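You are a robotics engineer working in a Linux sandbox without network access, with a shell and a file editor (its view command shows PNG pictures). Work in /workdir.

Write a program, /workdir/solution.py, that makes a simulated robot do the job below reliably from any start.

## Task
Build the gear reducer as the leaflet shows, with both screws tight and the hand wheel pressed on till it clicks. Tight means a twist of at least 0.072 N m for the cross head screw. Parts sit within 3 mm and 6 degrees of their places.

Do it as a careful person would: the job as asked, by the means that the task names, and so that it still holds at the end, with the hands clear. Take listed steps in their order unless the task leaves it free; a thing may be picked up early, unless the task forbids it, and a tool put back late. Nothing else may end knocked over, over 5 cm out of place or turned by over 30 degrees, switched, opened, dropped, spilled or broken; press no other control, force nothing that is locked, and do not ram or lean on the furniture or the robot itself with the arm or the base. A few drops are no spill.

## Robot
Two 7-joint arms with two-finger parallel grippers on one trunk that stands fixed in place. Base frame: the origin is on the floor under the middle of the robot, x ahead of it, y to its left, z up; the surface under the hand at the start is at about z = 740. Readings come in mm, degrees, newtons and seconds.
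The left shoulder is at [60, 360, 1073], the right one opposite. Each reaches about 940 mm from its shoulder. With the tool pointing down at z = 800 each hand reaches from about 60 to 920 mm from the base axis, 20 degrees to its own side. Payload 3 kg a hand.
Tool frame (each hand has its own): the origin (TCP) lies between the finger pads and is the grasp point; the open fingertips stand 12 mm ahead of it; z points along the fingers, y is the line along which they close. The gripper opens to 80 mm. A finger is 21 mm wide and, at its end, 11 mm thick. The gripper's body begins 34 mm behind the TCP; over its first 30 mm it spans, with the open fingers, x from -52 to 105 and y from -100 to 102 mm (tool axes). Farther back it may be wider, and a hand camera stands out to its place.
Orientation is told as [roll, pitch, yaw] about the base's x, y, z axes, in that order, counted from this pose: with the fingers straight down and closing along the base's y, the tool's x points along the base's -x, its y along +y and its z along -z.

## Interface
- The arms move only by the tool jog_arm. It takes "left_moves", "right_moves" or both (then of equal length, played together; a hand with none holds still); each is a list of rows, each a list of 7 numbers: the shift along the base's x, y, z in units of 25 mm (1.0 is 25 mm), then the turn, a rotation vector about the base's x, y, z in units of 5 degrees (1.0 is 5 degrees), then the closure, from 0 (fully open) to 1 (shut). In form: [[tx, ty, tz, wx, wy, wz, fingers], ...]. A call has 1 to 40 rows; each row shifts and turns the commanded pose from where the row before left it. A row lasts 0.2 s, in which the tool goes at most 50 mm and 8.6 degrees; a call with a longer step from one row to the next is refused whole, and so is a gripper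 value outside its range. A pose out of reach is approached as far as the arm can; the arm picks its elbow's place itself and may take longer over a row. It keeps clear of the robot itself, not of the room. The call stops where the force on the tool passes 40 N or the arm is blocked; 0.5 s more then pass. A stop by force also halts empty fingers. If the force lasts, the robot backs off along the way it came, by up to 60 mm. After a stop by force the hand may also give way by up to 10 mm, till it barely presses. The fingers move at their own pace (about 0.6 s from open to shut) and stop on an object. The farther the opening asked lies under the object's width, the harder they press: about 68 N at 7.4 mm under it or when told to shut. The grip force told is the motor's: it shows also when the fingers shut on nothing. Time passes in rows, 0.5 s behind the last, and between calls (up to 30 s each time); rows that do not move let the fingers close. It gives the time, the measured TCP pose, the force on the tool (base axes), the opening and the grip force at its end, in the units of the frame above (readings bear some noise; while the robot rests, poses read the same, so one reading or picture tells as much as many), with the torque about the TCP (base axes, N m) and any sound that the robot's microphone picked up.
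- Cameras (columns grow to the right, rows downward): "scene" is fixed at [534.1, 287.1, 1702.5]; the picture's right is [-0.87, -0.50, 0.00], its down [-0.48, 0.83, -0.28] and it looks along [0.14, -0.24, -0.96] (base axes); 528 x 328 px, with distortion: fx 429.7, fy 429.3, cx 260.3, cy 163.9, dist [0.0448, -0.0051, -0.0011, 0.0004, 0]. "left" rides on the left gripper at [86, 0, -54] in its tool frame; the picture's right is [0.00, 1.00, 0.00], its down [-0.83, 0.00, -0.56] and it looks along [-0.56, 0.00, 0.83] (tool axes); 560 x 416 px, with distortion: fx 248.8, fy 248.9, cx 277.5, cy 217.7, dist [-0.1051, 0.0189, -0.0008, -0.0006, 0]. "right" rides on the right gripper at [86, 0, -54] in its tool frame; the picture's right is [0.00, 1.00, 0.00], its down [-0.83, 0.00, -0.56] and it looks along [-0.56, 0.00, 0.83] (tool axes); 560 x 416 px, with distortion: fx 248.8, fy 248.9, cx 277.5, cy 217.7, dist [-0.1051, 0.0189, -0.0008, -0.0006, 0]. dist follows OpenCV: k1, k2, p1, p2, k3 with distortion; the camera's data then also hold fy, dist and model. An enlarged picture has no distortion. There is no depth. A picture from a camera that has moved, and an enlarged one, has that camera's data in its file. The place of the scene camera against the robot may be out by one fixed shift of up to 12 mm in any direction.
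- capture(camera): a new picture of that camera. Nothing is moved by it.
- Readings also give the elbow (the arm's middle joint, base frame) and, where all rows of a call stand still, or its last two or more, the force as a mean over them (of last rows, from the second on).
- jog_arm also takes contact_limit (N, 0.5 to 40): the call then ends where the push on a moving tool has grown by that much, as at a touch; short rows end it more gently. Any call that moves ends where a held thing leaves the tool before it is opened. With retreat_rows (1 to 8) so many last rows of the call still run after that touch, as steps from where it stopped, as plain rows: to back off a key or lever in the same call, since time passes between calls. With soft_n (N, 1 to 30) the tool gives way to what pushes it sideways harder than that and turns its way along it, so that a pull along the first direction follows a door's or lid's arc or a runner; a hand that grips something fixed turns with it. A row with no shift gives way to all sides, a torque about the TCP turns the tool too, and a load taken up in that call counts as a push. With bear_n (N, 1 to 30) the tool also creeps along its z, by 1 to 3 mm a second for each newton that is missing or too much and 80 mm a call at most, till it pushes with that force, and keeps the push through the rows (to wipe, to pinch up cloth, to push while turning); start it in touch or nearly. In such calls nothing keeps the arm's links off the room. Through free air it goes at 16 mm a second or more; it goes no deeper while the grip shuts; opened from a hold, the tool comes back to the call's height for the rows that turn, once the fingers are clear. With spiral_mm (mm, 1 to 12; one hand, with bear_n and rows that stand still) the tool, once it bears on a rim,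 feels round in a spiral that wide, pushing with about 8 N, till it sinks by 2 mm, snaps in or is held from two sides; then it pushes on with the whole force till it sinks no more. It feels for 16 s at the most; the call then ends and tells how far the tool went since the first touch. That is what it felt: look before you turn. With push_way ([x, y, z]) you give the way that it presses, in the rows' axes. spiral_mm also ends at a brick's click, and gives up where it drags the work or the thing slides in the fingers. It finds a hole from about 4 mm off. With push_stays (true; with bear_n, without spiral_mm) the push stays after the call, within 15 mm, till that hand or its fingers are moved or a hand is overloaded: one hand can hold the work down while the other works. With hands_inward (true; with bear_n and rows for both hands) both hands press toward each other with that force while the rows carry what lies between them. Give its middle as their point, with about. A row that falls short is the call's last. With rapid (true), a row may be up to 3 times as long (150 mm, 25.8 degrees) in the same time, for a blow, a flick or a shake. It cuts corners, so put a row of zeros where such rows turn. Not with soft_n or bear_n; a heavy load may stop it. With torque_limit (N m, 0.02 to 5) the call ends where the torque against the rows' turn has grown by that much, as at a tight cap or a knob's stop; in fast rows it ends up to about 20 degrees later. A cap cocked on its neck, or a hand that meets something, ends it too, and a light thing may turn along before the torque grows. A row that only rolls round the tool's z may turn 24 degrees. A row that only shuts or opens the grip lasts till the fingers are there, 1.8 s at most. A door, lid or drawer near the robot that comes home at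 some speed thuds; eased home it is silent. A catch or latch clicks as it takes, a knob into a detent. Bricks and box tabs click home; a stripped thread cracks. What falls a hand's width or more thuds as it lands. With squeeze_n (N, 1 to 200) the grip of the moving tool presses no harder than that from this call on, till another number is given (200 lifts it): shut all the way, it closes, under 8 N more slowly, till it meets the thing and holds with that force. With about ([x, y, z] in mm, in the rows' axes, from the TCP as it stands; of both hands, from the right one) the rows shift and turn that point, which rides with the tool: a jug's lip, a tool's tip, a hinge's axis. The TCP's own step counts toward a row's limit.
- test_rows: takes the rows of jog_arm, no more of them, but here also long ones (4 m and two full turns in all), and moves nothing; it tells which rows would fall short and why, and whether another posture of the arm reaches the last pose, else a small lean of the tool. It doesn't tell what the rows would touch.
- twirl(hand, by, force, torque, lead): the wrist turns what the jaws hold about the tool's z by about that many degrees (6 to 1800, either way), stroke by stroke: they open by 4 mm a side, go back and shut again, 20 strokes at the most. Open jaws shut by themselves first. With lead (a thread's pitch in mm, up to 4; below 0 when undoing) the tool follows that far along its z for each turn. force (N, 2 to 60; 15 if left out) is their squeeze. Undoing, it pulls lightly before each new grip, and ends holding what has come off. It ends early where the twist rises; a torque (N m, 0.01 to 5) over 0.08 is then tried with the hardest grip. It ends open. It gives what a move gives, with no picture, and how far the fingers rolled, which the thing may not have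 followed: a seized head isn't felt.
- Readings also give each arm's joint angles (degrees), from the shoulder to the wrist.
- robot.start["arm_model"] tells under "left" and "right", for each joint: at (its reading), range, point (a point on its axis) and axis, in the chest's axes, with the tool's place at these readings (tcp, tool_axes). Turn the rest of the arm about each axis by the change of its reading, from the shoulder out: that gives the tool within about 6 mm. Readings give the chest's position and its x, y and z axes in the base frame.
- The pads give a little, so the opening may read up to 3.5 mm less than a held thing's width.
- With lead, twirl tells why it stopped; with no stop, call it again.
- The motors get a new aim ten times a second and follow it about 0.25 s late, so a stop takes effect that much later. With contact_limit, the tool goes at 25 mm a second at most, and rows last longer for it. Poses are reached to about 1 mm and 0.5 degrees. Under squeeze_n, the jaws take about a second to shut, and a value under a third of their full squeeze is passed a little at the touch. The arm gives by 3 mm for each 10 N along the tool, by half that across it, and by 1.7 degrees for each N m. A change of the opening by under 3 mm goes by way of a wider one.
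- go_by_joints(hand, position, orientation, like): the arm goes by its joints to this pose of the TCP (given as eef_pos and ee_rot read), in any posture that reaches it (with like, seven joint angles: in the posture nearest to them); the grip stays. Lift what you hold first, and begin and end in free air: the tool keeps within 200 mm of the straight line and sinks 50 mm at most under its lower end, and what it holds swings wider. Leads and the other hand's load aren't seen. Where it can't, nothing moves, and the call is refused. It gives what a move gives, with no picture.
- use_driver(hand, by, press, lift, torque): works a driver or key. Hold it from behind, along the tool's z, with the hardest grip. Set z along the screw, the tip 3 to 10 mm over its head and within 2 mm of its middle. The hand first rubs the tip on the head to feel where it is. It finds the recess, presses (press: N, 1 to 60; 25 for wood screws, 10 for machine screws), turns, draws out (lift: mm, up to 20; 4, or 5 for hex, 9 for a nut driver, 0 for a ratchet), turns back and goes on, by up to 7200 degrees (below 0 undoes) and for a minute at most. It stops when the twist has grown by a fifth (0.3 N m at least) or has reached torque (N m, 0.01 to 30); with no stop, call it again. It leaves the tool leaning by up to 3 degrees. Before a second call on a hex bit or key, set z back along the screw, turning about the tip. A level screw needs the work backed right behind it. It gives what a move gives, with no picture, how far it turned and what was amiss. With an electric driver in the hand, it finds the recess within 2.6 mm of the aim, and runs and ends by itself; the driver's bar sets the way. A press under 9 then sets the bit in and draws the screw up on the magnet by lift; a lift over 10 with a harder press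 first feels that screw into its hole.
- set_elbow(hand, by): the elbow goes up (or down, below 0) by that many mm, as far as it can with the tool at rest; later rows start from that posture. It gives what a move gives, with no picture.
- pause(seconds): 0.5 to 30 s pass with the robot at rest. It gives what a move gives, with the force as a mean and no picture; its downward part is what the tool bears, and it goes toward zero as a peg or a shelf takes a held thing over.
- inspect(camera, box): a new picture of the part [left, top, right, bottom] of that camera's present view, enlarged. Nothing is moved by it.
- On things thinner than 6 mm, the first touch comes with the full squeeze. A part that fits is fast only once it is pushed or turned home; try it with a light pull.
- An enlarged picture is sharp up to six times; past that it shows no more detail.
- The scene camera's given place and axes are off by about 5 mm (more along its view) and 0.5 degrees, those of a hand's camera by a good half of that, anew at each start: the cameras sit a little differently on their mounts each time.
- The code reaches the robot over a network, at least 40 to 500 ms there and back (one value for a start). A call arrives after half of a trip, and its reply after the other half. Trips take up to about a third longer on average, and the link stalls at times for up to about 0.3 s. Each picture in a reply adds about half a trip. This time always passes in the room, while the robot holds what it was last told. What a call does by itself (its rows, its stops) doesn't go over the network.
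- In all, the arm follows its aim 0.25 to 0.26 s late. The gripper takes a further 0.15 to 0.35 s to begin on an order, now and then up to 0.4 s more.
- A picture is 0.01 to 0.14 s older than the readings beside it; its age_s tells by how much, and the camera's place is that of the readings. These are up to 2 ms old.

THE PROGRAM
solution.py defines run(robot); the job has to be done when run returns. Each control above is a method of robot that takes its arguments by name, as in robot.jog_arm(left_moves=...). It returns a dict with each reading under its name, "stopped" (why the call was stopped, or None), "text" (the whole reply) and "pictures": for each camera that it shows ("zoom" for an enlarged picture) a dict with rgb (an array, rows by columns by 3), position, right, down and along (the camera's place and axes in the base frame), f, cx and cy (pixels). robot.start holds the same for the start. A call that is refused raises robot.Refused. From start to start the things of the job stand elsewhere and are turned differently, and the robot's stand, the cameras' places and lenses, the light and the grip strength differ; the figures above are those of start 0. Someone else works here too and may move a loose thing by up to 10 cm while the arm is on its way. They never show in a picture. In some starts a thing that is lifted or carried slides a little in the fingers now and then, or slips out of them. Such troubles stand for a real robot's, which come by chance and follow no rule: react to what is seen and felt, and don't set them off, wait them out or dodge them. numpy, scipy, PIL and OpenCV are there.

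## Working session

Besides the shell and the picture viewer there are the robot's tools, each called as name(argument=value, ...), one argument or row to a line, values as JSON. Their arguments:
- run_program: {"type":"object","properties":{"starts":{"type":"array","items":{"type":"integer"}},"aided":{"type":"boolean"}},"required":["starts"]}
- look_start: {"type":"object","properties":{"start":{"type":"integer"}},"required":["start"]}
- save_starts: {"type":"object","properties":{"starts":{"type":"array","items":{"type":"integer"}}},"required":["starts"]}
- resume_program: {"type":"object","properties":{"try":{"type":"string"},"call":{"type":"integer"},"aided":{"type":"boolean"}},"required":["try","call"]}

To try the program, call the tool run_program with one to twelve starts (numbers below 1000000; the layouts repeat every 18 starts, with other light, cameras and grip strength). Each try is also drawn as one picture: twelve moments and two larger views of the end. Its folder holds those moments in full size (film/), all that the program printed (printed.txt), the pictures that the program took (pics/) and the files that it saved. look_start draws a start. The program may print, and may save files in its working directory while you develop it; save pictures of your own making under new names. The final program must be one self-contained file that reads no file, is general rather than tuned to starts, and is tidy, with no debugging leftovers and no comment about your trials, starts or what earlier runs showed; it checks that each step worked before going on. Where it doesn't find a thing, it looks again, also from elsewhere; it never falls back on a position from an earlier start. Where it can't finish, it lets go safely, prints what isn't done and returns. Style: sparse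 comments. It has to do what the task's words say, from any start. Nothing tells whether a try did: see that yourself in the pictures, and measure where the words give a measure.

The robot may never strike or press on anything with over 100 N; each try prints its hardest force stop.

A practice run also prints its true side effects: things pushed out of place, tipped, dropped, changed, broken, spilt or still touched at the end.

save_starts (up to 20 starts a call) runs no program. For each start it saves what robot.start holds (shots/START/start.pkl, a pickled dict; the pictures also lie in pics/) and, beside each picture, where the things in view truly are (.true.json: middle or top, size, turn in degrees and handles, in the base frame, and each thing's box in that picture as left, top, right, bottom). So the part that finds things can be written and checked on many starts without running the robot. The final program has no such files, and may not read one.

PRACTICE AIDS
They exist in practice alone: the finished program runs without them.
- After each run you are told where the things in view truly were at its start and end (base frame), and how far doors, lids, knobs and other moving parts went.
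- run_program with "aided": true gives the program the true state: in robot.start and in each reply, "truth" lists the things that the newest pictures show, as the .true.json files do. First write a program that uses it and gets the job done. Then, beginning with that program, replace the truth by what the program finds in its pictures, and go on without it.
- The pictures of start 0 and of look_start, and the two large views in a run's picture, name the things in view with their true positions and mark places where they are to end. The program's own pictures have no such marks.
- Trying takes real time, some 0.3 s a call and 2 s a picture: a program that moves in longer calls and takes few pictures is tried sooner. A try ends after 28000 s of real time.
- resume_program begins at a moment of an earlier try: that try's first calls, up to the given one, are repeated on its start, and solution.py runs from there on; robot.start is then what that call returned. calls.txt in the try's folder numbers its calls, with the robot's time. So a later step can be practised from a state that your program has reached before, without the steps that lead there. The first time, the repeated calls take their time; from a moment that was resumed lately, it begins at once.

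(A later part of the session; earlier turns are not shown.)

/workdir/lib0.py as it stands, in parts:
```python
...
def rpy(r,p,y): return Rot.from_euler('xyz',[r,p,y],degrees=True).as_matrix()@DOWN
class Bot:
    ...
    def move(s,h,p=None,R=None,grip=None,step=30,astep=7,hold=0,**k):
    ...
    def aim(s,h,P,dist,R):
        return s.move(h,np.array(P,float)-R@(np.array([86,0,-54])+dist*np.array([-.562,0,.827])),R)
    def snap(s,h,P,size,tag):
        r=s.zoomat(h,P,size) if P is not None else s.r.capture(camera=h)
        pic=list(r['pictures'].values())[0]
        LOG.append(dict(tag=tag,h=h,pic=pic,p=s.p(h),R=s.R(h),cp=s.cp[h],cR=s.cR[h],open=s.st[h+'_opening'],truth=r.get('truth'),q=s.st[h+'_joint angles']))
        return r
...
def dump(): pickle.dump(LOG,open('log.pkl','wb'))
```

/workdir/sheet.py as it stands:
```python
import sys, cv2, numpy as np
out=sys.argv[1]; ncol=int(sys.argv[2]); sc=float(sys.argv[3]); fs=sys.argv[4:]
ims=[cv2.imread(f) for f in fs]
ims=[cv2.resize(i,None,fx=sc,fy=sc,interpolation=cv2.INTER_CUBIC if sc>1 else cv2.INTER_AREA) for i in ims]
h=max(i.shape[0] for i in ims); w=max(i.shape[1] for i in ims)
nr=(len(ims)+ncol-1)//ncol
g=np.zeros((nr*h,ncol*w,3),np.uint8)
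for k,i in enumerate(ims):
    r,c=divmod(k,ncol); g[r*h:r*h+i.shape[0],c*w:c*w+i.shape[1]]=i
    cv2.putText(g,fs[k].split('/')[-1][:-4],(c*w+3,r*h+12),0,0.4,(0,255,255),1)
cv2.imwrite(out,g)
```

run_program(
  starts=[1],
  aided=true,
)

```text
start 1: the program ran to its end; ended at 98 s after 66 calls; force stops 0; side effects: none; picture: runs/005_start1/film.png
truly, at the start (base frame, mm): reducer base middle [708.0, 22.0, 769.0], turned -78.0 degrees; flanged bush middle [724.0, 213.0, 748.0], turned -91.0 degrees; input shaft middle [830.0, 387.0, 783.0], turned -68.0 degrees; flanged bush middle [743.0, 161.0, 748.0], turned -81.0 degrees; short shaft middle [846.0, 347.0, 774.0], turned -68.0 degrees; flanged bush middle [713.0, 277.0, 748.0], turned -104.0 degrees; short shaft middle [863.0, 307.0, 774.0], turned -68.0 degrees; pinion gear middle [574.0, 84.0, 757.0], turned -119.0 degrees; double gear middle [671.0, 350.0, 757.0], turned -95.0 degrees; gear spacer middle [578.0, -92.0, 747.0], turned -67.0 degrees; output gear middle [646.0, -205.0, 751.0], turned -117.0 degrees; bearing bridge middle [862.0, 38.0, 758.0], turned -103.0 degrees; hand wheel middle [622.0, -45.0, 749.0], turned -75.0 degrees
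truly, at the end (base frame, mm): reducer base middle [708.0, 22.0, 769.0], turned -78.0 degrees; flanged bush middle [724.0, 213.0, 748.0], turned -91.0 degrees; input shaft middle [830.0, 387.0, 783.0], turned -68.0 degrees; flanged bush middle [743.0, 161.0, 748.0], turned -81.0 degrees; short shaft middle [846.0, 347.0, 774.0], turned -68.0 degrees; flanged bush middle [713.0, 277.0, 748.0], turned -104.0 degrees; short shaft middle [863.0, 307.0, 774.0], turned -68.0 degrees; pinion gear middle [574.0, 84.0, 757.0], turned -119.0 degrees; double gear middle [671.0, 350.0, 757.0], turned -95.0 degrees; gear spacer middle [578.0, -92.0, 747.0], turned -67.0 degrees; output gear middle [646.0, -205.0, 751.0], turned -117.0 degrees; bearing bridge middle [862.0, 38.0, 758.0], turned -103.0 degrees; cross head screw middle [879.0, 268.0, 757.0], turned -68.0 degrees; hand wheel middle [622.0, -45.0, 749.0], turned -75.0 degrees; bridge rest middle [862.0, 38.0, 747.0], turned -103.0 degrees; cross screwdriver middle [829.0, -228.0, 755.0], turned -18.0 degrees
view 8.7 [664.8  21.8 891. ] [ 0.06 -0.2  -0.21] [-0.1, 0.0, -0.1] [-0.1  0.  -0.1]
view 13.4 [675.   49.7 891.1] [ 0.14 -0.11 -0.11] [0.1, 0.0, -39.9] [ 0.08 -0.06  0.1 ]
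view 17.8 [700.9  64.5 892.8] [ 0.41 -0.1   1.59] [0.3, 0.2, -79.8] [ 0.25 -0.26  0.2 ]
view 22.5 [641.4  78.2 868.6] [0.23 0.12 0.4 ] [0.2, -20.0, -39.9] [ 0.14 -0.12  0.17]
view 27.4 [665.1  15.4 889.9] [-0.3   0.91 -1.31] [0.3, 0.1, 10.2] [0.28 0.15 0.2 ]
view 31.7 [587.3  21.9 876. ] [ 1.84 -0.1   0.47] [0.3, -25.0, -0.1] [ 0.27 -0.    0.03]
view 35.6 [580.3  22.6 821.4] [-0.8   0.6   0.67] [0.3, -44.8, 0.1] [0.21 0.2  0.31]
view 44.0 [742.6  64.5 910. ] [-0.43  0.75  2.25] [0.0, 0.1, -129.9] [ 0.08 -0.06  0.1 ]
view 48.3 [761.2  32.5 908.2] [-0.47  1.04  0.45] [0.0, -0.1, -169.9] [-0.02  0.1   0.1 ]
view 54.3 [703.2  50.8 916.5] [-0.09  2.07  1.61] [0.0, 9.9, -79.9] [-0.1  -0.02  0.1 ]
view 59.9 [664.2  23.1 892.3] [-0.54  1.1   1.09] [0.3, -0.2, -0.1] [ 0.3 -0.2 -0.1]
small 61.8 [664.2  23.1 892.3] [-0.54  1.1   1.09] [0.3, -0.2, -0.1] [ 0.3 -0.2 -0.1]
small 63.7 [664.2  23.1 892.3] [-1.04  1.1   1.09] [0.3, -0.2, -0.1] [ 0.3 -0.2 -0.1]
small 65.7 [665.4  21.9 890.6] [-0.34 -0.1  -0.61] [0.3, -0.1, -0.1] [ 0.3 -0.1 -0.1]
small 67.7 [665.5  21.9 890.7] [-0.74 -0.1  -0.51] [0.3, -0.2, -0.1] [ 0.3 -0.2 -0.1]
small 69.6 [665.5  21.9 890.7] [-0.24 -0.1  -0.51] [0.3, -0.2, -0.1] [ 0.3 -0.2 -0.1]
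small 71.5 [665.5  21.9 890.7] [ 0.26 -0.1  -0.51] [0.3, -0.2, -0.1] [ 0.3 -0.2 -0.1]
small 73.5 [665.5  21.9 890.7] [ 0.26 -0.4  -0.51] [0.3, -0.2, -0.1] [ 0.3 -0.2 -0.1]
small 75.5 [666.   23.5 892. ] [0.76 0.9  0.79] [0.3, -0.2, -0.1] [ 0.3 -0.2 -0.1]
small 77.5 [664.9  23.2 892.9] [-0.34  0.9   1.69] [0.3, -0.2, -0.1] [ 0.3 -0.2 -0.1]
small 79.4 [664.7  23.  872.3] [-0.54  0.7   1.09] [0.3, -0.2, 0.0] [ 0.3 -0.2  0. ]
small 81.4 [664.2  21.6 852.6] [-1.04 -0.7   1.39] [0.3, -0.2, -0.1] [ 0.3 -0.2 -0.1]
small 83.6 [665.4  23.2 891.3] [0.16 0.9  0.09] [0.3, -0.2, -0.1] [ 0.3 -0.2 -0.1]
40.1
15.9
0.0
```

```bash
cd /workdir; R=$(ls -d runs/* | tail -1); ls $R;  python3 sheet.py pics/s.png 2 1 $(ls $R/pics/*.png | tail -n 4)
```

```text
calls.txt
film
film.png
log.pkl
pics
printed.txt
solution.py
```

View /workdir/pics/s.png

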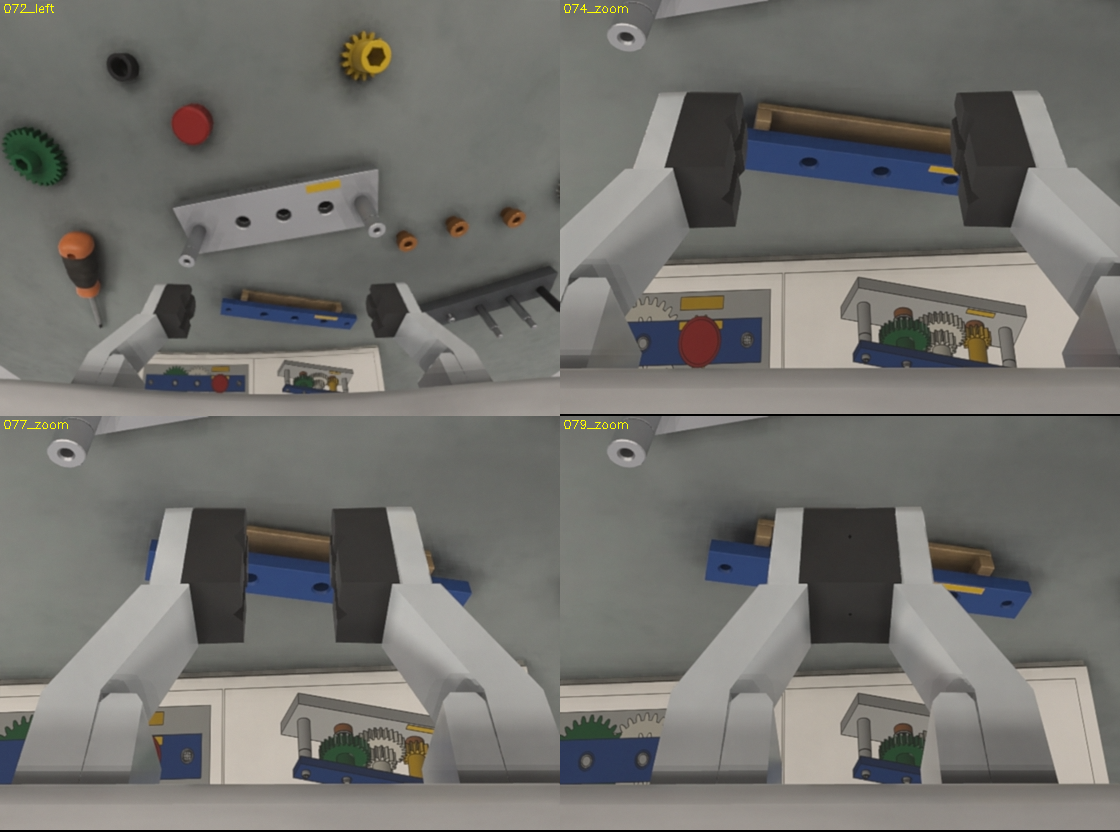

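```bash
cd /workdir; cat > dv.py <<'E'
# offline helpers
import numpy as np, cv2, pickle, glob
from scipy.spatial.transform import Rotation as Rot
np.set_printoptions(precision=2,suppress=True,linewidth=180)
def last(k=-1): return sorted(glob.glob('/workdir/runs/*'))[k]
def load(n): return pickle.load(open(glob.glob(f'/workdir/runs/{n:03d}_*/log.pkl')[0],'rb'))
def backp(pic,u,v,z):
    d=pic['right']*(u-pic['cx'])/pic['f']+pic['down']*(v-pic['cy'])/pic['f']+pic['along']
    return pic['position']+d*(z-pic['position'][2])/d[2]
def ortho(pic,c,yaw,z,w,h,s):
    X,Y=np.meshgrid(np.arange(-w/2,w/2,1/s),-np.arange(-h/2,h/2,1/s))
    a=np.radians(yaw)
    P=np.stack([c[0]+X*np.cos(a)-Y*np.sin(a),c[1]+X*np.sin(a)+Y*np.cos(a),0*X+z],-1)-pic['position']
    u=P@pic['right']/(P@pic['along'])*pic['f']+pic['cx'];v=P@pic['down']/(P@pic['along'])*pic['f']+pic['cy']
    return cv2.remap(pic['rgb'],u.astype('f4'),v.astype('f4'),cv2.INTER_CUBIC)
def save(f,im): cv2.imwrite('/workdir/pics/'+f,np.ascontiguousarray(im[:,:,::-1]))
def grid(ims,n):
    h=max(i.shape[0] for i in ims); w=max(i.shape[1] for i in ims)
    g=np.zeros(((len(ims)+n-1)//n*h,n*w,3),np.uint8)
    for k,i in enumerate(ims):
        r,c=divmod(k,n); g[r*h:r*h+i.shape[0],c*w:c*w+i.shape[1]]=i
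    return g
E
python3 - <<'E'
from dv import *
L=load(5)
for l in L[:11]:
    p=l['pic']; A=np.array([p['right'],p['down'],p['along']]).T
    print(l['cR'].T@(p['position']-l['cp']), Rot.from_matrix(l['cR'].T@A).as_euler('xyz',degrees=True), l['R'].T@(p['position']-l['p']),Rot.from_matrix(l['R'].T@A).as_euler('xyz',degrees=True),p['f'],p['cx'],p['cy'],p['rgb'].shape)
print(L[23]['pic'].keys(), {k:v for k,v in L[23]['pic'].items() if k!='rgb'})
ims=[]
for i in (0,8):
    im=ortho(L[i]['pic'],(708,22),-78,752,220,80,6).copy()
    for x in range(-100,101,10): cv2.line(im,(660+6*x,0),(660+6*x,15 if x%50 else 30),(255,0,0))
    ims.append(im)
save('s.png',grid(ims,1))
E
```

```text
[ 84.54  -1.7  -54.89] [-34.24  -0.05  90.02] [ 84.6   -1.74 -55.1 ] [-34.24   0.05  89.92] 552.5 279.6 206.8 (414, 560, 3)
[ 85.39   0.4  -55.29] [-34.22   0.21  89.75] [ 85.57   0.63 -55.4 ] [-34.22   0.11  89.85] 555.8 282.0 208.1 (414, 560, 3)
[ 86.17   2.51 -56.09] [-34.02   0.21  89.97] [ 86.52   2.71 -54.18] [-34.22  -0.09  90.16] 559.6 284.5 209.3 (414, 560, 3)
[ 85.9   -0.15 -54.36] [-34.23   0.18  89.82] [ 86.13  -0.03 -54.02] [-34.23  -0.05  89.91] 556.3 283.2 208.1 (414, 560, 3)
[ 84.61  -0.71 -53.49] [-34.04   0.24  89.8 ] [ 84.57  -1.08 -54.66] [-34.14  -0.06  90.  ] 552.8 285.5 204.6 (414, 560, 3)
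[ 85.05   0.3  -53.42] [-34.15   0.11  90.09] [ 86.92   0.5  -53.77] [-34.15  -0.15  90.  ] 632.1 282.3 210.9 (414, 560, 3)
[ 85.15  -0.7  -53.44] [-34.03   0.43  89.95] [ 85.25  -0.86 -52.11] [-34.23   0.06  90.02] 556.3 284.4 208.1 (414, 560, 3)
[ 87.43   0.35 -55.65] [-34.17  -0.04  89.86] [ 87.22   1.32 -53.25] [-34.27  -0.04  89.96] 611.1 279.7 209.5 (414, 560, 3)
[ 87.17  -1.83 -55.65] [-34.37   0.26  90.03] [ 87.36  -0.57 -55.35] [-34.27   0.26  90.13] 603.4 278.2 209.4 (414, 560, 3)
[ 86.35   1.74 -55.45] [-34.33  -0.02  89.88] [ 83.96   1.59 -54.38] [-34.23  -0.    89.98] 611.5 282.3 204.3 (414, 560, 3)
[ 86.24  -1.   -53.89] [-34.39   0.26  90.1 ] [ 85.51  -1.97 -53.11] [-34.19  -0.04  90.  ] 559.6 284.5 209.3 (414, 560, 3)
dict_keys(['position', 'right', 'down', 'along', 'f', 'cx', 'cy', 'fy', 'dist', 'model', 'age_s', 'rgb']) {'position': array([579.5,  23.5, 945.8]), 'right': array([0., 1., 0.]), 'down': array([ 0.83, -0.  ,  0.56]), 'along': array([ 0.56,  0.  , -0.83]), 'f': 248.8, 'cx': 277.5, 'cy': 217.7, 'fy': 248.9, 'dist': array([-0.11,  0.02, -0.  , -0.  ,  0.  ]), 'model': 'radial', 'age_s': 0.051}
```

View /workdir/pics/s.png

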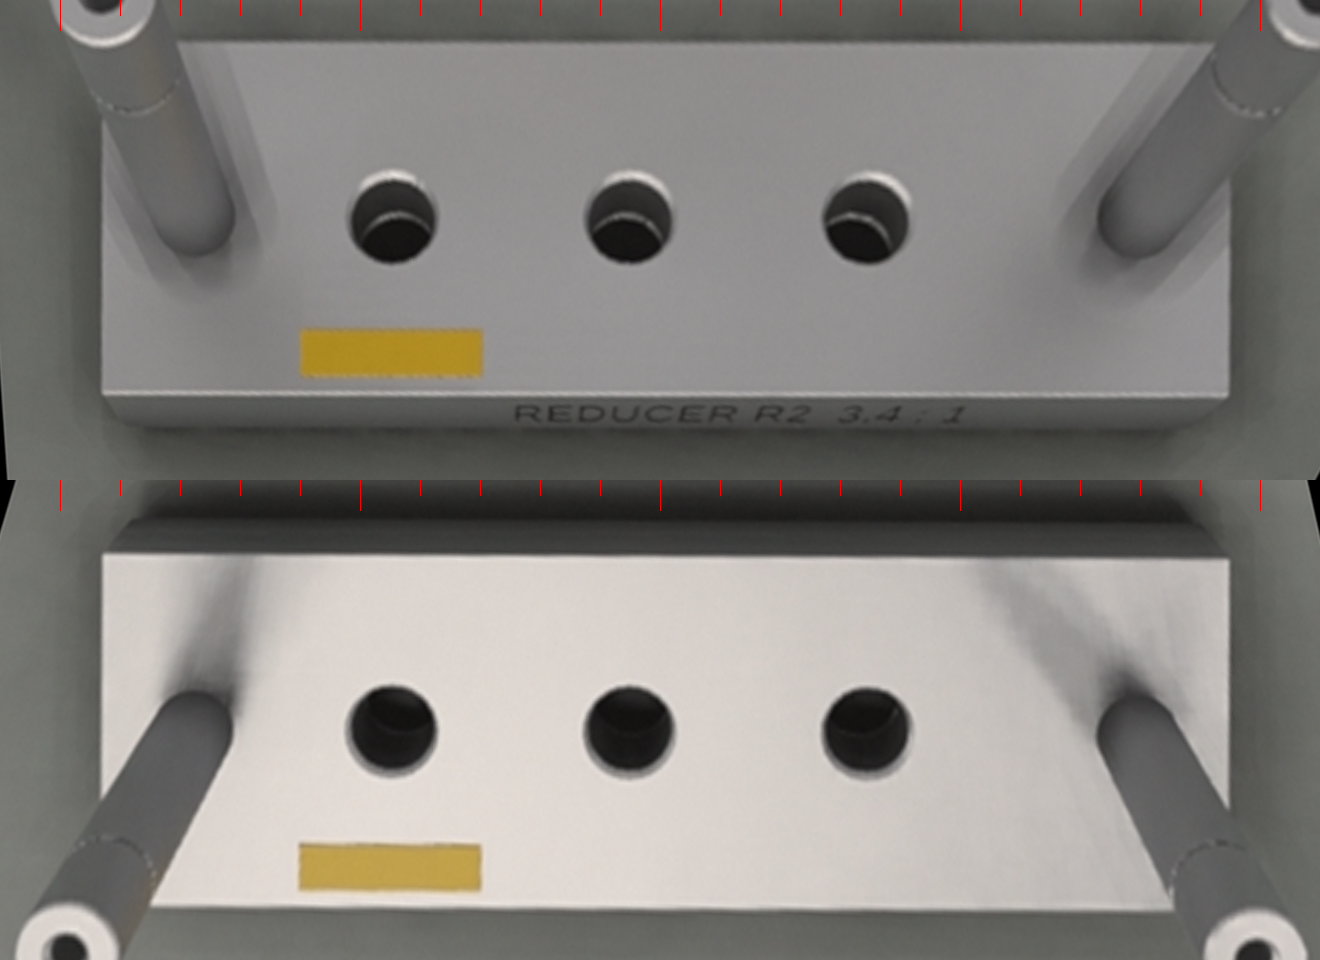

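```bash
mkdir -p /workdir/src; cd /workdir; cat > src/a_geom.py <<'E'
import cv2
import numpy as np
from scipy import ndimage
from scipy.optimize import least_squares
from scipy.spatial.transform import Rotation

TABLE = 740.0
UP = np.array([0.0, 0.0, 1.0])
DOWNWARD = np.diag([-1.0, 1.0, -1.0])


# ---------------------------------------------------------------- geometry

def rot(vector):
    return Rotation.from_rotvec(np.asarray(vector, float), degrees=True).as_matrix()


def rotvec(matrix):
    return Rotation.from_matrix(matrix[:3, :3]).as_rotvec(degrees=True)


def frame(place=(0, 0, 0), turn=None):
    pose = np.eye(4)
    pose[:3, 3] = place
    if turn is not None:
        pose[:3, :3] = turn if np.ndim(turn) == 2 else rot([0, 0, turn])
    return pose


def inv(pose):
    return np.linalg.inv(pose)


def carry(pose, points):
    return np.asarray(points, float) @ pose[:3, :3].T + pose[:3, 3]


def shifted(pose, by):
    return frame(by) @ pose


def nudged(pose, step):
    """The pose shifted by step[:3] and turned about its own origin by step[3:], in the outer axes."""
    return frame(pose[:3, 3] + step[:3], rot(step[3:]) @ pose[:3, :3])


def difference(a, b):
    return np.r_[a[:3, 3] - b[:3, 3], rotvec(a[:3, :3] @ b[:3, :3].T)]


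def yaw_of(pose):
    return np.degrees(np.arctan2(pose[1, 0], pose[0, 0]))


def lean_of(pose):
    return np.degrees(np.arccos(np.clip(pose[2, 2], -1, 1)))


def wrap(angle, period=360.0):
    return (angle + period / 2) % period - period / 2


def norm(vector):
    return float(np.linalg.norm(vector))


def polar(radius, degrees):
    angle = np.radians(degrees)
    return np.stack([radius * np.cos(angle), radius * np.sin(angle)], -1)


# ---------------------------------------------------------------- shapes

class Round:
    """A body of revolution; the profile lists (z, radius) from the bottom up."""

    def __init__(self, profile, at=(0, 0), rims=None):
        self.z, self.r = np.array(profile, float).T
        self.at = np.array(at, float)
        self.rims = range(len(profile)) if rims is None else rims

    def contains(self, points):
        z = points[..., 2]
        away = np.hypot(points[..., 0] - self.at[0], points[..., 1] - self.at[1])
        return away < np.interp(z, self.z, self.r, left=0, right=0)

    def lines(self, eye, pitch, hollow):
        for i in self.rims:
            count = max(16, int(2 * np.pi * self.r[i] / pitch))
            angles = np.arange(count) * 360 / count
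            yield (np.c_[self.at + polar(self.r[i], angles), np.full(count, self.z[i])],
                   np.c_[polar(1, angles + 90), np.zeros(count)])
        toward = eye[:2] - self.at
        for i in range(len(self.z) - 1):
            if not hollow and self.r[i] == self.r[i + 1] and norm(toward) > 2 * self.r[i]:
                middle = np.degrees(np.arctan2(toward[1], toward[0]))
                half = np.degrees(np.arccos(self.r[i] / norm(toward)))
                for side in self.at + polar(self.r[i], np.array([middle - half, middle + half])):
                    yield segment([*side, self.z[i]], [*side, self.z[i + 1]], pitch)


class Prism:
    """An upright prism whose outline can be seen whole from its middle."""

    def __init__(self, outline, low, high, at=(0, 0), levels=None, uprights=True):
        self.at = np.array(at, float)
        self.outline = np.array(outline, float)
        self.low, self.high, self.uprights = low, high, uprights
        self.levels = (low, high) if levels is None else levels
        after = np.roll(self.outline, -1, 0)
        dense = np.concatenate([np.linspace(a, b, 60) for a, b in zip(self.outline, after)])
        self.reach = np.interp(np.linspace(-np.pi, np.pi, 1441), np.arctan2(dense[:, 1], dense[:, 0]),
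                               np.hypot(*dense.T), period=2 * np.pi)

    def contains(self, points):
        x, y, z = points[..., 0] - self.at[0], points[..., 1] - self.at[1], points[..., 2]
        reach = self.reach[np.rint(np.arctan2(y, x) * 720 / np.pi + 720).astype(int)]
        return (z > self.low) & (z < self.high) & (np.hypot(x, y) < reach)

    def lines(self, eye, pitch, hollow):
        corners = self.outline + self.at
        for a, b in zip(corners, np.roll(corners, -1, 0)):
            for z in self.levels:
                yield segment([*a, z], [*b, z], pitch)
            if self.uprights:
                yield segment([*a, self.low], [*a, self.high], pitch)


def segment(a, b, pitch):
    a, b = np.array(a, float), np.array(b, float)
    count = max(1, int(norm(b - a) / pitch))
    share = (np.arange(count) + 0.5)[:, None] / count
    return a + share * (b - a), np.tile((b - a) / norm(b - a), (count, 1))


def rectangle(length, width):
    return np.array([[1, 1], [-1, 1], [-1, -1], [1, -1]]) * [length / 2, width / 2]


def hexagon(across, turn=0.0):
    return polar(across / np.sqrt(3), np.arange(6) * 60 + turn)


class Shape:
    def __init__(self, bodies, holes=(), marks=(), pitch=1.0):
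        self.bodies, self.holes, self.marks, self.pitch = bodies, holes, marks, pitch

    def contains(self, points):
        inside = np.any([body.contains(points) for body in self.bodies], 0)
        for hole in self.holes:
            inside[inside] = ~hole.contains(points[inside])
        return inside

    def edges(self, eye):
        lines = [line for group in (self.bodies, self.holes, self.marks) for item in group
                 for line in item.lines(eye, self.pitch, group is self.holes)]
        return [np.concatenate(part) for part in zip(*lines)]


RAY = np.r_[0.5:6:0.5, 6:30:1.0, 30:90:2.0]


def unhidden(points, eye, scene):
    """Which points can be seen from the eye past the (shape, pose) pairs of the scene."""
    way = eye - points
    way /= np.linalg.norm(way, axis=1, keepdims=True)
    seen = np.ones(len(points), bool)
    for shape, pose in scene:
        back = inv(pose)
        rays = carry(back, points[seen])[:, None] + (way[seen] @ back[:3, :3].T)[:, None] * RAY[:, None]
        seen[seen] = ~shape.contains(rays).any(1)
    return seen


# ---------------------------------------------------------------- pictures

class View:
    """A picture without distortion, and the pose of the camera that took it."""

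    def __init__(self, picture, pose=None):
        self.f, self.centre = picture["f"], np.array([picture["cx"], picture["cy"]])
        self.rgb = np.ascontiguousarray(picture["rgb"])
        if picture.get("dist") is not None:
            lens = np.array([[self.f, 0, picture["cx"]], [0, picture["fy"], picture["cy"]], [0, 0, 1]])
            self.rgb = cv2.undistort(self.rgb, lens, np.array(picture["dist"], float))
        if pose is None:
            pose = frame(picture["position"], np.array([picture[k] for k in ("right", "down", "along")]).T)
        self.pose = pose
        self.size = np.array(self.rgb.shape[1::-1])
        self.tone = cv2.GaussianBlur(np.log(self.rgb.astype(np.float32) + 25), (0, 0), 0.7)

    @property
    def eye(self):
        return self.pose[:3, 3]

    def project(self, points):
        local = (points - self.eye) @ self.pose[:3, :3]
        return self.centre + self.f * local[..., :2] / np.maximum(local[..., 2:], 1)

    def ground(self, pixels, z):
        flat = (np.asarray(pixels, float) - self.centre) / self.f
        way = np.concatenate([flat, np.ones(flat.shape[:-1] + (1,))], -1) @ self.pose[:3, :3].T
        return self.eye + way * (z - self.eye[2]) / way[..., 2:]

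    def shows(self, pixels, margin=3):
        return ((pixels > margin) & (pixels < self.size - 1 - margin)).all(-1)

    def scale(self, point):
        return self.f / ((point - self.eye) @ self.pose[:3, 2])

    def sample(self, pixels, image=None):
        image = self.tone if image is None else image
        flat = pixels.reshape(-1, 2).astype(np.float32)
        rows = np.resize(flat, (len(flat) // 4096 + 1, 4096, 2))
        values = cv2.remap(image, rows, None, cv2.INTER_LINEAR, borderMode=cv2.BORDER_REPLICATE)
        return values.reshape(-1, *image.shape[2:])[:len(flat)].reshape(pixels.shape[:-1] + image.shape[2:])


def outline(view, shape, pose, scene=()):
    """The shape's edge points that the view shows, and their directions, in the shape's frame."""
    points, ways = shape.edges(carry(inv(pose), view.eye))
    world = carry(pose, points)
    keep = view.shows(view.project(world))
    keep[keep] = unhidden(world[keep], view.eye, [(shape, pose), *scene])
    return points[keep], ways[keep]


def across(view, pose, points, ways):
    pixels = view.project(carry(pose, points))
    along = view.project(carry(pose, points + 0.05 * ways)) - pixels
    along /= np.linalg.norm(along, axis=1, keepdims=True) + 1e-9
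    return pixels, np.c_[-along[:, 1], along[:, 0]]


def nearest_edges(view, pixels, normals, reach):
    """Offset along each normal to the likeliest edge in the picture, and that edge's strength."""
    steps = np.arange(-np.ceil(reach) - 1.5, np.ceil(reach) + 2, 0.5)
    line = pixels[:, None] + steps[:, None] * normals[:, None]
    aside = normals[:, None, ::-1] * [1, -1]
    tone = sum(view.sample(line + k * aside) for k in (-1.2, 0, 1.2)) / 3
    slope = np.linalg.norm(tone[:, 2:] - tone[:, :-2], axis=2)
    before, middle, after = slope[:, :-2], slope[:, 1:-1], slope[:, 2:]
    peaks = (middle > before) & (middle >= after)
    best = np.argmax(peaks * np.sqrt(middle) * np.exp(-(steps[2:-2] / reach) ** 2), 1)
    before, middle, after, peaks = (a[np.arange(len(best)), best] for a in (before, middle, after, peaks))
    offset = steps[2:-2][best] + 0.25 * (after - before) / np.maximum(2 * middle - before - after, 1e-6)
    return offset * peaks, middle * peaks


class Fit:
    def __init__(self, pose, support, spread):
        self.pose, self.support, self.spread = pose, support, spread


def fit(views, shape, pose, slack, scene=(), reach=2.0):
    """Fits the shape's edges to the pictures. slack: how far the pose may be off (mm, degrees)."""
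    start, prior = pose, np.diag(1 / np.square(np.asarray(slack, float)))
    for stage, window in enumerate(np.geomspace(reach, min(reach, 0.3), 8)):
        if stage % 3 == 0:
            seen = [outline(view, shape, pose, scene) for view in views]
        terms = []
        for view, (points, ways) in zip(views, seen):
            if len(points) < 8:
                continue
            pixels, normals = across(view, pose, points, ways)
            width = max(2.0, window * view.scale(pose[:3, 3]))
            offset, strength = nearest_edges(view, pixels, normals, width)
            slopes = np.stack([((view.project(carry(nudged(pose, step), points)) - pixels) * normals).sum(1)
                               for step in np.eye(6) * 0.01], 1) / 0.01
            terms.append((slopes, offset, strength, np.full(len(offset), width)))
        if not terms:
            return Fit(pose, 0.0, np.asarray(slack, float))
        slopes, offset, strength, width = (np.concatenate(part) for part in zip(*terms))
        step = np.zeros(6)
        for _ in range(4):
            miss = offset - slopes @ step
            weight = np.clip(strength / 0.1, 0, 1) / (1 + (3 * miss / width) ** 2) * 4 / width ** 2
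            hessian = slopes.T @ (slopes * weight[:, None]) + prior
            step = np.linalg.solve(hessian, slopes.T @ (weight * offset) - prior @ difference(pose, start))
        pose = nudged(pose, step)
    support = np.mean((np.abs(miss) < 0.5 * width) & (strength > 0.025))
    return Fit(pose, support, np.sqrt(np.diag(np.linalg.inv(hessian))))
E
cat >> dv.py <<'E'
def overlay(view,items,scene=(),k=2,col=(255,0,0)):
    import sys
    from a_geom import outline, carry
    im=cv2.resize(view.rgb,None,fx=k,fy=k,interpolation=cv2.INTER_CUBIC)
    for shape,pose in items:
        p,_=outline(view,shape,pose,scene)
        for u,v in (view.project(carry(pose,p))+0.5)*k-0.5:
            cv2.circle(im,(int(round(u*16)),int(round(v*16))),12,col,-1,cv2.LINE_AA,4)
    return im
import sys; sys.path.insert(0,'/workdir/src')
def dimfit(views,make,dims,poses,slack,scene=(),iters=4,win=0.5,shared=None):
    """fit free dims (dict) and one pose per view"""
    from a_geom import fit,across,nearest_edges,carry,nudged,unhidden,inv
    from scipy.optimize import least_squares
    keys=list(dims); x0=np.array([dims[k] for k in keys],float)
    for it in range(iters):
        d=dict(zip(keys,x0)); sh=make(**d); obs=[]
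        for v,T in zip(views,poses):
            eye=carry(inv(T),v.eye); P,W=sh.edges(eye); w=carry(T,P)
            keep=v.shows(v.project(w)); keep[keep]=unhidden(w[keep],v.eye,[(sh,T),*scene])
            px,n=across(v,T,P[keep],W[keep]); off,st=nearest_edges(v,px,n,max(2,win*v.scale(T[:3,3])))
            cols=[]
            for i in range(len(keys)):
                e=dict(d); e[keys[i]]+=1e-5; P2,_=make(**e).edges(eye)
                if len(P2)!=len(P): e[keys[i]]-=2e-5; P2,_=make(**e).edges(eye); P2=2*P-P2
                cols.append(((v.project(carry(T,P2[keep]))-px)*n).sum(1)/1e-5)
            Jp=np.stack([((v.project(carry(nudged(T,s),P[keep]))-px)*n).sum(1) for s in np.eye(6)*.01],1)/.01
            obs.append((np.array(cols).T,Jp,off,np.clip(st/0.1,0,1)))
        nk=len(keys); N=nk+6*len(views); rows=[]
        for i,(Jd,Jp,off,w) in enumerate(obs):
            J=np.zeros((len(off),N)); J[:,:nk]=Jd; J[:,nk+6*i:nk+6*i+6]=Jp; rows.append(J)
        J=np.vstack(rows); off=np.concatenate([o[2] for o in obs]); w0=np.concatenate([o[3] for o in obs])
        pr=np.diag(np.r_[np.ones(nk),np.tile(1/np.square(slack),len(views))]); s=np.zeros(N)
        for _ in range(5):
            w=w0/(1+((off-J@s)/0.7)**2); H=J.T@(J*w[:,None])+pr; s=np.linalg.solve(H,J.T@(w*off))
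        x0=x0+s[:nk]; poses=[nudged(T,s[nk+6*i:nk+6*i+6]) for i,T in enumerate(poses)]
    sd=np.sqrt(np.diag(np.linalg.inv(H)))[:nk]
    print({k:(round(float(v),2),round(float(e),2)) for k,v,e in zip(keys,x0,sd)},'med',np.median(np.abs(off-J@s)).round(2))
    return dict(zip(keys,x0)),poses
E
cat > t1.py <<'E'
from dv import *
from a_geom import *
import time
L=load(5)
X0=frame([86,0,-54],np.array([[0,1,0],[-.827,0,-.5622],[-.5622,0,.827]]).T)
def base(W=60,H=12,h0=-46.5,h1=-6,h2=34.5,r=7.1,c=.8,px=80,pr=7,PH=59,ir=2.5,mx=-46.5,my=-22,ml=31,mw=8):
    return Shape([Prism(rectangle(192,W),0,H,levels=[H],uprights=False)]+[Round([(H,pr),(PH-.4,pr),(PH,pr-.4)],(x,0),rims=[2]) for x in(-px,px)],
      [Round([(0,r),(H-c,r),(H,r+c)],(x,0),rims=[1,2]) for x in(h0,h1,h2)]+[Round([(PH-10,ir),(PH-.6,ir),(PH,ir+.6)],(x,0),rims=[1,2]) for x in(-px,px)],
      [Prism(rectangle(ml,mw),0,H,(mx,my),levels=[H],uprights=False)],pitch=1.5)
V=[View(l['pic'],frame(l['cp'],l['cR'])@X0) for l in L[:23]]
B=frame([708,22,740],-78); sh=base(); poses=[]
for v in V:
    t=time.time(); f=fit([v],sh,B,[5,5,5,2,2,2],reach=6);f=fit([v],sh,f.pose,[5,5,5,2,2,2],reach=2); poses.append(f.pose)
print(time.time()-t,f.support,f.spread)
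d,poses=dimfit(V[:11],base,dict(W=60,H=12,h0=-46.5,h1=-6,h2=34.5,r=7.1,c=.8,px=80,pr=7,ir=2.5,mx=-46.5,my=-22,ml=31,mw=8),poses[:11],[5,5,5,2,2,2],win=1,iters=6)
sh=base(**d)
P=[fit([v],sh,fit([v],sh,B,[5,5,5,2,2,2],reach=6).pose,[5,5,5,2,2,2],reach=1.5).pose for v in V]
C=[inv(v.pose)@p for v,p in zip(V,P)]
for name,tools in(('cmd',[frame(l['cp'],l['cR']) for l in L[:23]]),('meas',[frame(l['p'],l['R']) for l in L[:23]])):
    def res(x,n=11): return np.array([difference(T@nudged(X0,x[:6])@c,nudged(B,x[6:]))*[1,1,1,3,3,3] for T,c in list(zip(tools,C))[:n]]).ravel()
    s=least_squares(res,np.zeros(12)); print(name,s.x); r=res(s.x,23).reshape(-1,6)/[1,1,1,3,3,3]; print(r if name=='cmd' else r.std(0))
save('s.png',grid([overlay(V[i],[(sh,P[i])],k=1.5) for i in(0,3,6,8)],2))
E
python3 t1.py
```

```text
0.16865038871765137 0.7599486521181001 [0.07 0.04 0.1  0.09 0.08 0.07]
{'W': (60.05, 0.03), 'H': (13.62, 0.04), 'h0': (-46.37, 0.03), 'h1': (-6.08, 0.04), 'h2': (34.22, 0.04), 'r': (6.9, 0.02), 'c': (0.18, 0.02), 'px': (79.92, 0.02), 'pr': (7.01, 0.01), 'ir': (2.34, 0.02), 'mx': (-46.35, 0.06), 'my': (-22.72, 0.03), 'ml': (30.62, 0.1), 'mw': (7.47, 0.05)} med 0.19
cmd [ 3.71 -0.34 -8.66 -0.26  0.29  0.76 -0.63 -0.73  1.18  0.1  -0.14 -1.1 ]
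[[ 0.63  1.46  0.19  0.09  0.07  0.13]
 [-0.22  0.12  0.4   0.04  0.05 -0.05]
 [-0.6  -0.02  0.27 -0.09  0.13  0.07]
 [-0.69  0.01  0.29  0.11 -0.04 -0.1 ]
 [ 0.36 -0.18  1.41 -0.13 -0.04 -0.1 ]
 [-1.19  0.32 -0.16  0.19  0.03  0.23]
 [ 0.78 -0.65  0.51  0.16 -0.48 -0.7 ]
 [ 0.52 -0.55 -1.92 -0.35 -0.02  0.16]
 [ 0.23  0.13 -1.22 -0.1  -0.01  0.11]
 [ 0.06 -0.14  0.45  0.23  0.04  0.04]
 [ 0.12 -0.5  -0.21 -0.14  0.27  0.19]
 [ 0.11 -0.49 -0.24 -0.14  0.27  0.19]
 [ 0.6  -0.5  -0.23 -0.14  0.27  0.19]
 [ 0.22 -0.13 -0.16 -0.14  0.27  0.2 ]
 [ 0.69 -0.12 -0.23 -0.13  0.26  0.2 ]
 [ 0.19 -0.12 -0.23 -0.13  0.27  0.2 ]
 [-0.32 -0.14 -0.23 -0.13  0.27  0.2 ]
 [-0.32  0.18 -0.23 -0.13  0.26  0.2 ]
 [-0.7  -0.41 -0.21 -0.13  0.28  0.2 ]
 [ 0.63 -0.14 -0.23 -0.12  0.26  0.21]
 [ 0.78 -0.46 -0.51 -0.1   0.26  0.19]
 [ 1.09  0.05 -0.38 -0.09  0.22  0.19]
 [ 0.2  -0.3  -0.01 -0.13  0.28  0.2 ]]
meas [ 3.76 -0.7  -8.86 -0.16  0.31  0.52 -0.64  0.16  1.87  0.16 -0.11 -0.78]
[0.35 0.46 0.8  0.09 0.08 0.15]
```

View /workdir/pics/s.png

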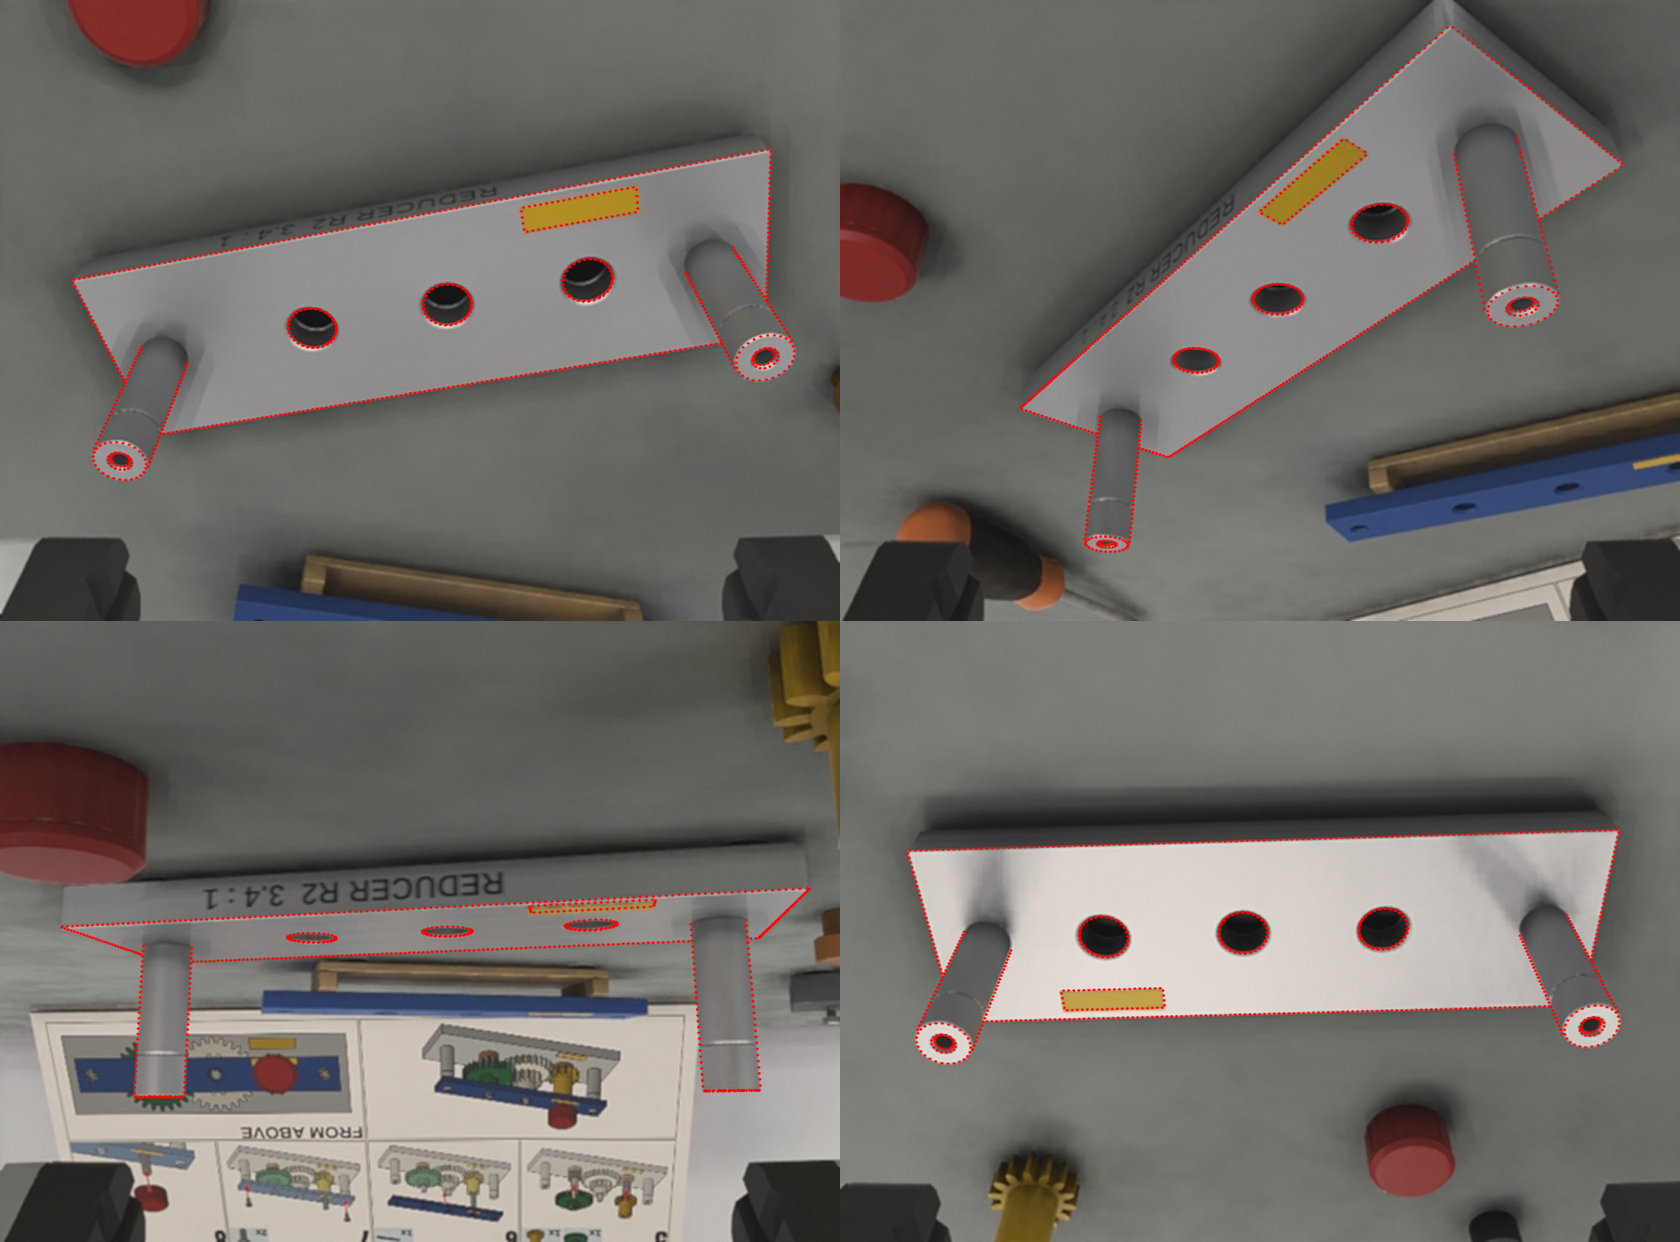

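```bash
cd /workdir; cat lib0.py - > solution.py <<'E'
def run(robot):
    np.set_printoptions(precision=2,suppress=True)
    b=Bot(robot)
    T=robot.start['truth']
    def g(n,i=0): return np.array([t for t in T if t['name']==n][i]['centre'])
    # right hand as the subject, left camera looks
    b.move('right',[560,-60,950],rpy(0,0,0))
    P=np.array([560,-60,985])
    b.move('left',[520,330,1000],rpy(0,0,-90))
    b.aim('left',P,330,rpy(0,-50,-90)); b.snap('left',P,200,'hand')
    b.move('right',R=rpy(0,0,90)); b.snap('left',P,200,'hand'); b.snap('left',P-[0,0,25],80,'hand')
    b.move('right',R=rpy(0,0,40)); b.snap('left',P-[0,0,25],70,'hand')
    b.move('right',[560,-60,980],R=rpy(60,0,0),grip=0.6); b.snap('left',P,60,'hand')
    b.move('right',[560,-60,980],R=rpy(70,0,0),grip=1,hold=5); b.snap('left',P,50,'hand')
    b.move('right',[450,-450,1000],rpy(0,0,0),grip=0)
    b.move('left',[520,330,1000],rpy(0,0,-90))
    h='left'
    for n,P,sz in [('bush',g('flanged bush'),32),('pinion',g('pinion gear'),50),('double',g('double gear'),62)]:
        for yaw,pit,d in [(-90,-25,170),(-150,10,170)]:
            b.move(h,b.cp[h]*[1,1,0]+[0,0,900]); b.aim(h,P,d+60,rpy(0,pit,yaw));  b.aim(h,P,d,rpy(0,pit,yaw)); b.snap(h,P,sz,n)
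    b.move(h,[600,330,900],rpy(0,0,0))
    for n,P,sz in [('input',g('input shaft')+[0,0,5],80),('short',g('short shaft')+[0,0,5],60),('screw',np.array([879,268,760]),30),('holder',np.array([863,307,760]),170)]:
        for yaw,pit,d in [(0,-25,190),(-30,0,200)]:
            b.aim(h,P,d,rpy(0,pit,yaw)); b.snap(h,P,sz,n)
    P=g('bearing bridge')
    for yaw,pit,d in [(-20,-25,220),(-20,-10,220)]:
        b.aim(h,P,d,rpy(0,pit,yaw)); b.snap(h,P,150,'bridge')
    b.move(h,[500,450,1000],rpy(0,0,0))
    h='right'
    for n,P,sz in [('spacer',g('gear spacer'),32),('wheel',g('hand wheel'),40),('output',g('output gear'),62)]:
        for yaw,pit,d in [(60,-25,170),(0,10,170)]:
            b.move(h,b.cp[h]*[1,1,0]+[0,0,900]); b.aim(h,P,d+60,rpy(0,pit,yaw));  b.aim(h,P,d,rpy(0,pit,yaw)); b.snap(h,P,sz,n)
    dump()
E
```

```text
(no output)
```

run_program(
  starts=[1],
  aided=true,
)

```text
start 1: the program ran to its end; ended at 153 s after 85 calls; force stops 0; side effects: none; picture: runs/006_start1/film.png
truly, at the start (base frame, mm): reducer base middle [708.0, 22.0, 769.0], turned -78.0 degrees; flanged bush middle [724.0, 213.0, 748.0], turned -91.0 degrees; input shaft middle [830.0, 387.0, 783.0], turned -68.0 degrees; flanged bush middle [743.0, 161.0, 748.0], turned -81.0 degrees; short shaft middle [846.0, 347.0, 774.0], turned -68.0 degrees; flanged bush middle [713.0, 277.0, 748.0], turned -104.0 degrees; short shaft middle [863.0, 307.0, 774.0], turned -68.0 degrees; pinion gear middle [574.0, 84.0, 757.0], turned -119.0 degrees; double gear middle [671.0, 350.0, 757.0], turned -95.0 degrees; gear spacer middle [578.0, -92.0, 747.0], turned -67.0 degrees; output gear middle [646.0, -205.0, 751.0], turned -117.0 degrees; bearing bridge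 middle [862.0, 38.0, 758.0], turned -103.0 degrees; hand wheel middle [622.0, -45.0, 749.0], turned -75.0 degrees
truly, at the end (base frame, mm): reducer base middle [708.0, 22.0, 769.0], turned -78.0 degrees; flanged bush middle [724.0, 213.0, 748.0], turned -91.0 degrees; input shaft middle [830.0, 387.0, 783.0], turned -68.0 degrees; flanged bush middle [743.0, 161.0, 748.0], turned -81.0 degrees; short shaft middle [846.0, 347.0, 774.0], turned -68.0 degrees; flanged bush middle [713.0, 277.0, 748.0], turned -104.0 degrees; short shaft middle [863.0, 307.0, 774.0], turned -68.0 degrees; pinion gear middle [560.0, -7.0, 758.0], turned -110.0 degrees; double gear middle [671.0, 350.0, 757.0], turned -95.0 degrees; gear spacer middle [578.0, -92.0, 747.0], turned -67.0 degrees; output gear middle [646.0, -205.0, 751.0], turned -117.0 degrees; bearing bridge middle [862.0, 38.0, 758.0], turned -103.0 degrees; hand wheel middle [622.0, -45.0, 749.0], turned -75.0 degrees; cross screwdriver middle [829.0, -228.0, 755.0], turned -18.0 degrees; bridge rest middle [862.0, 38.0, 747.0], turned -103.0 degrees
```

```bash
cd /workdir; R=$(ls -d runs/* | tail -1); python3 sheet.py pics/s.png 3 1 $(ls $R/pics/*zoom.png | head -n 6)
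```

```text
(no output)
```

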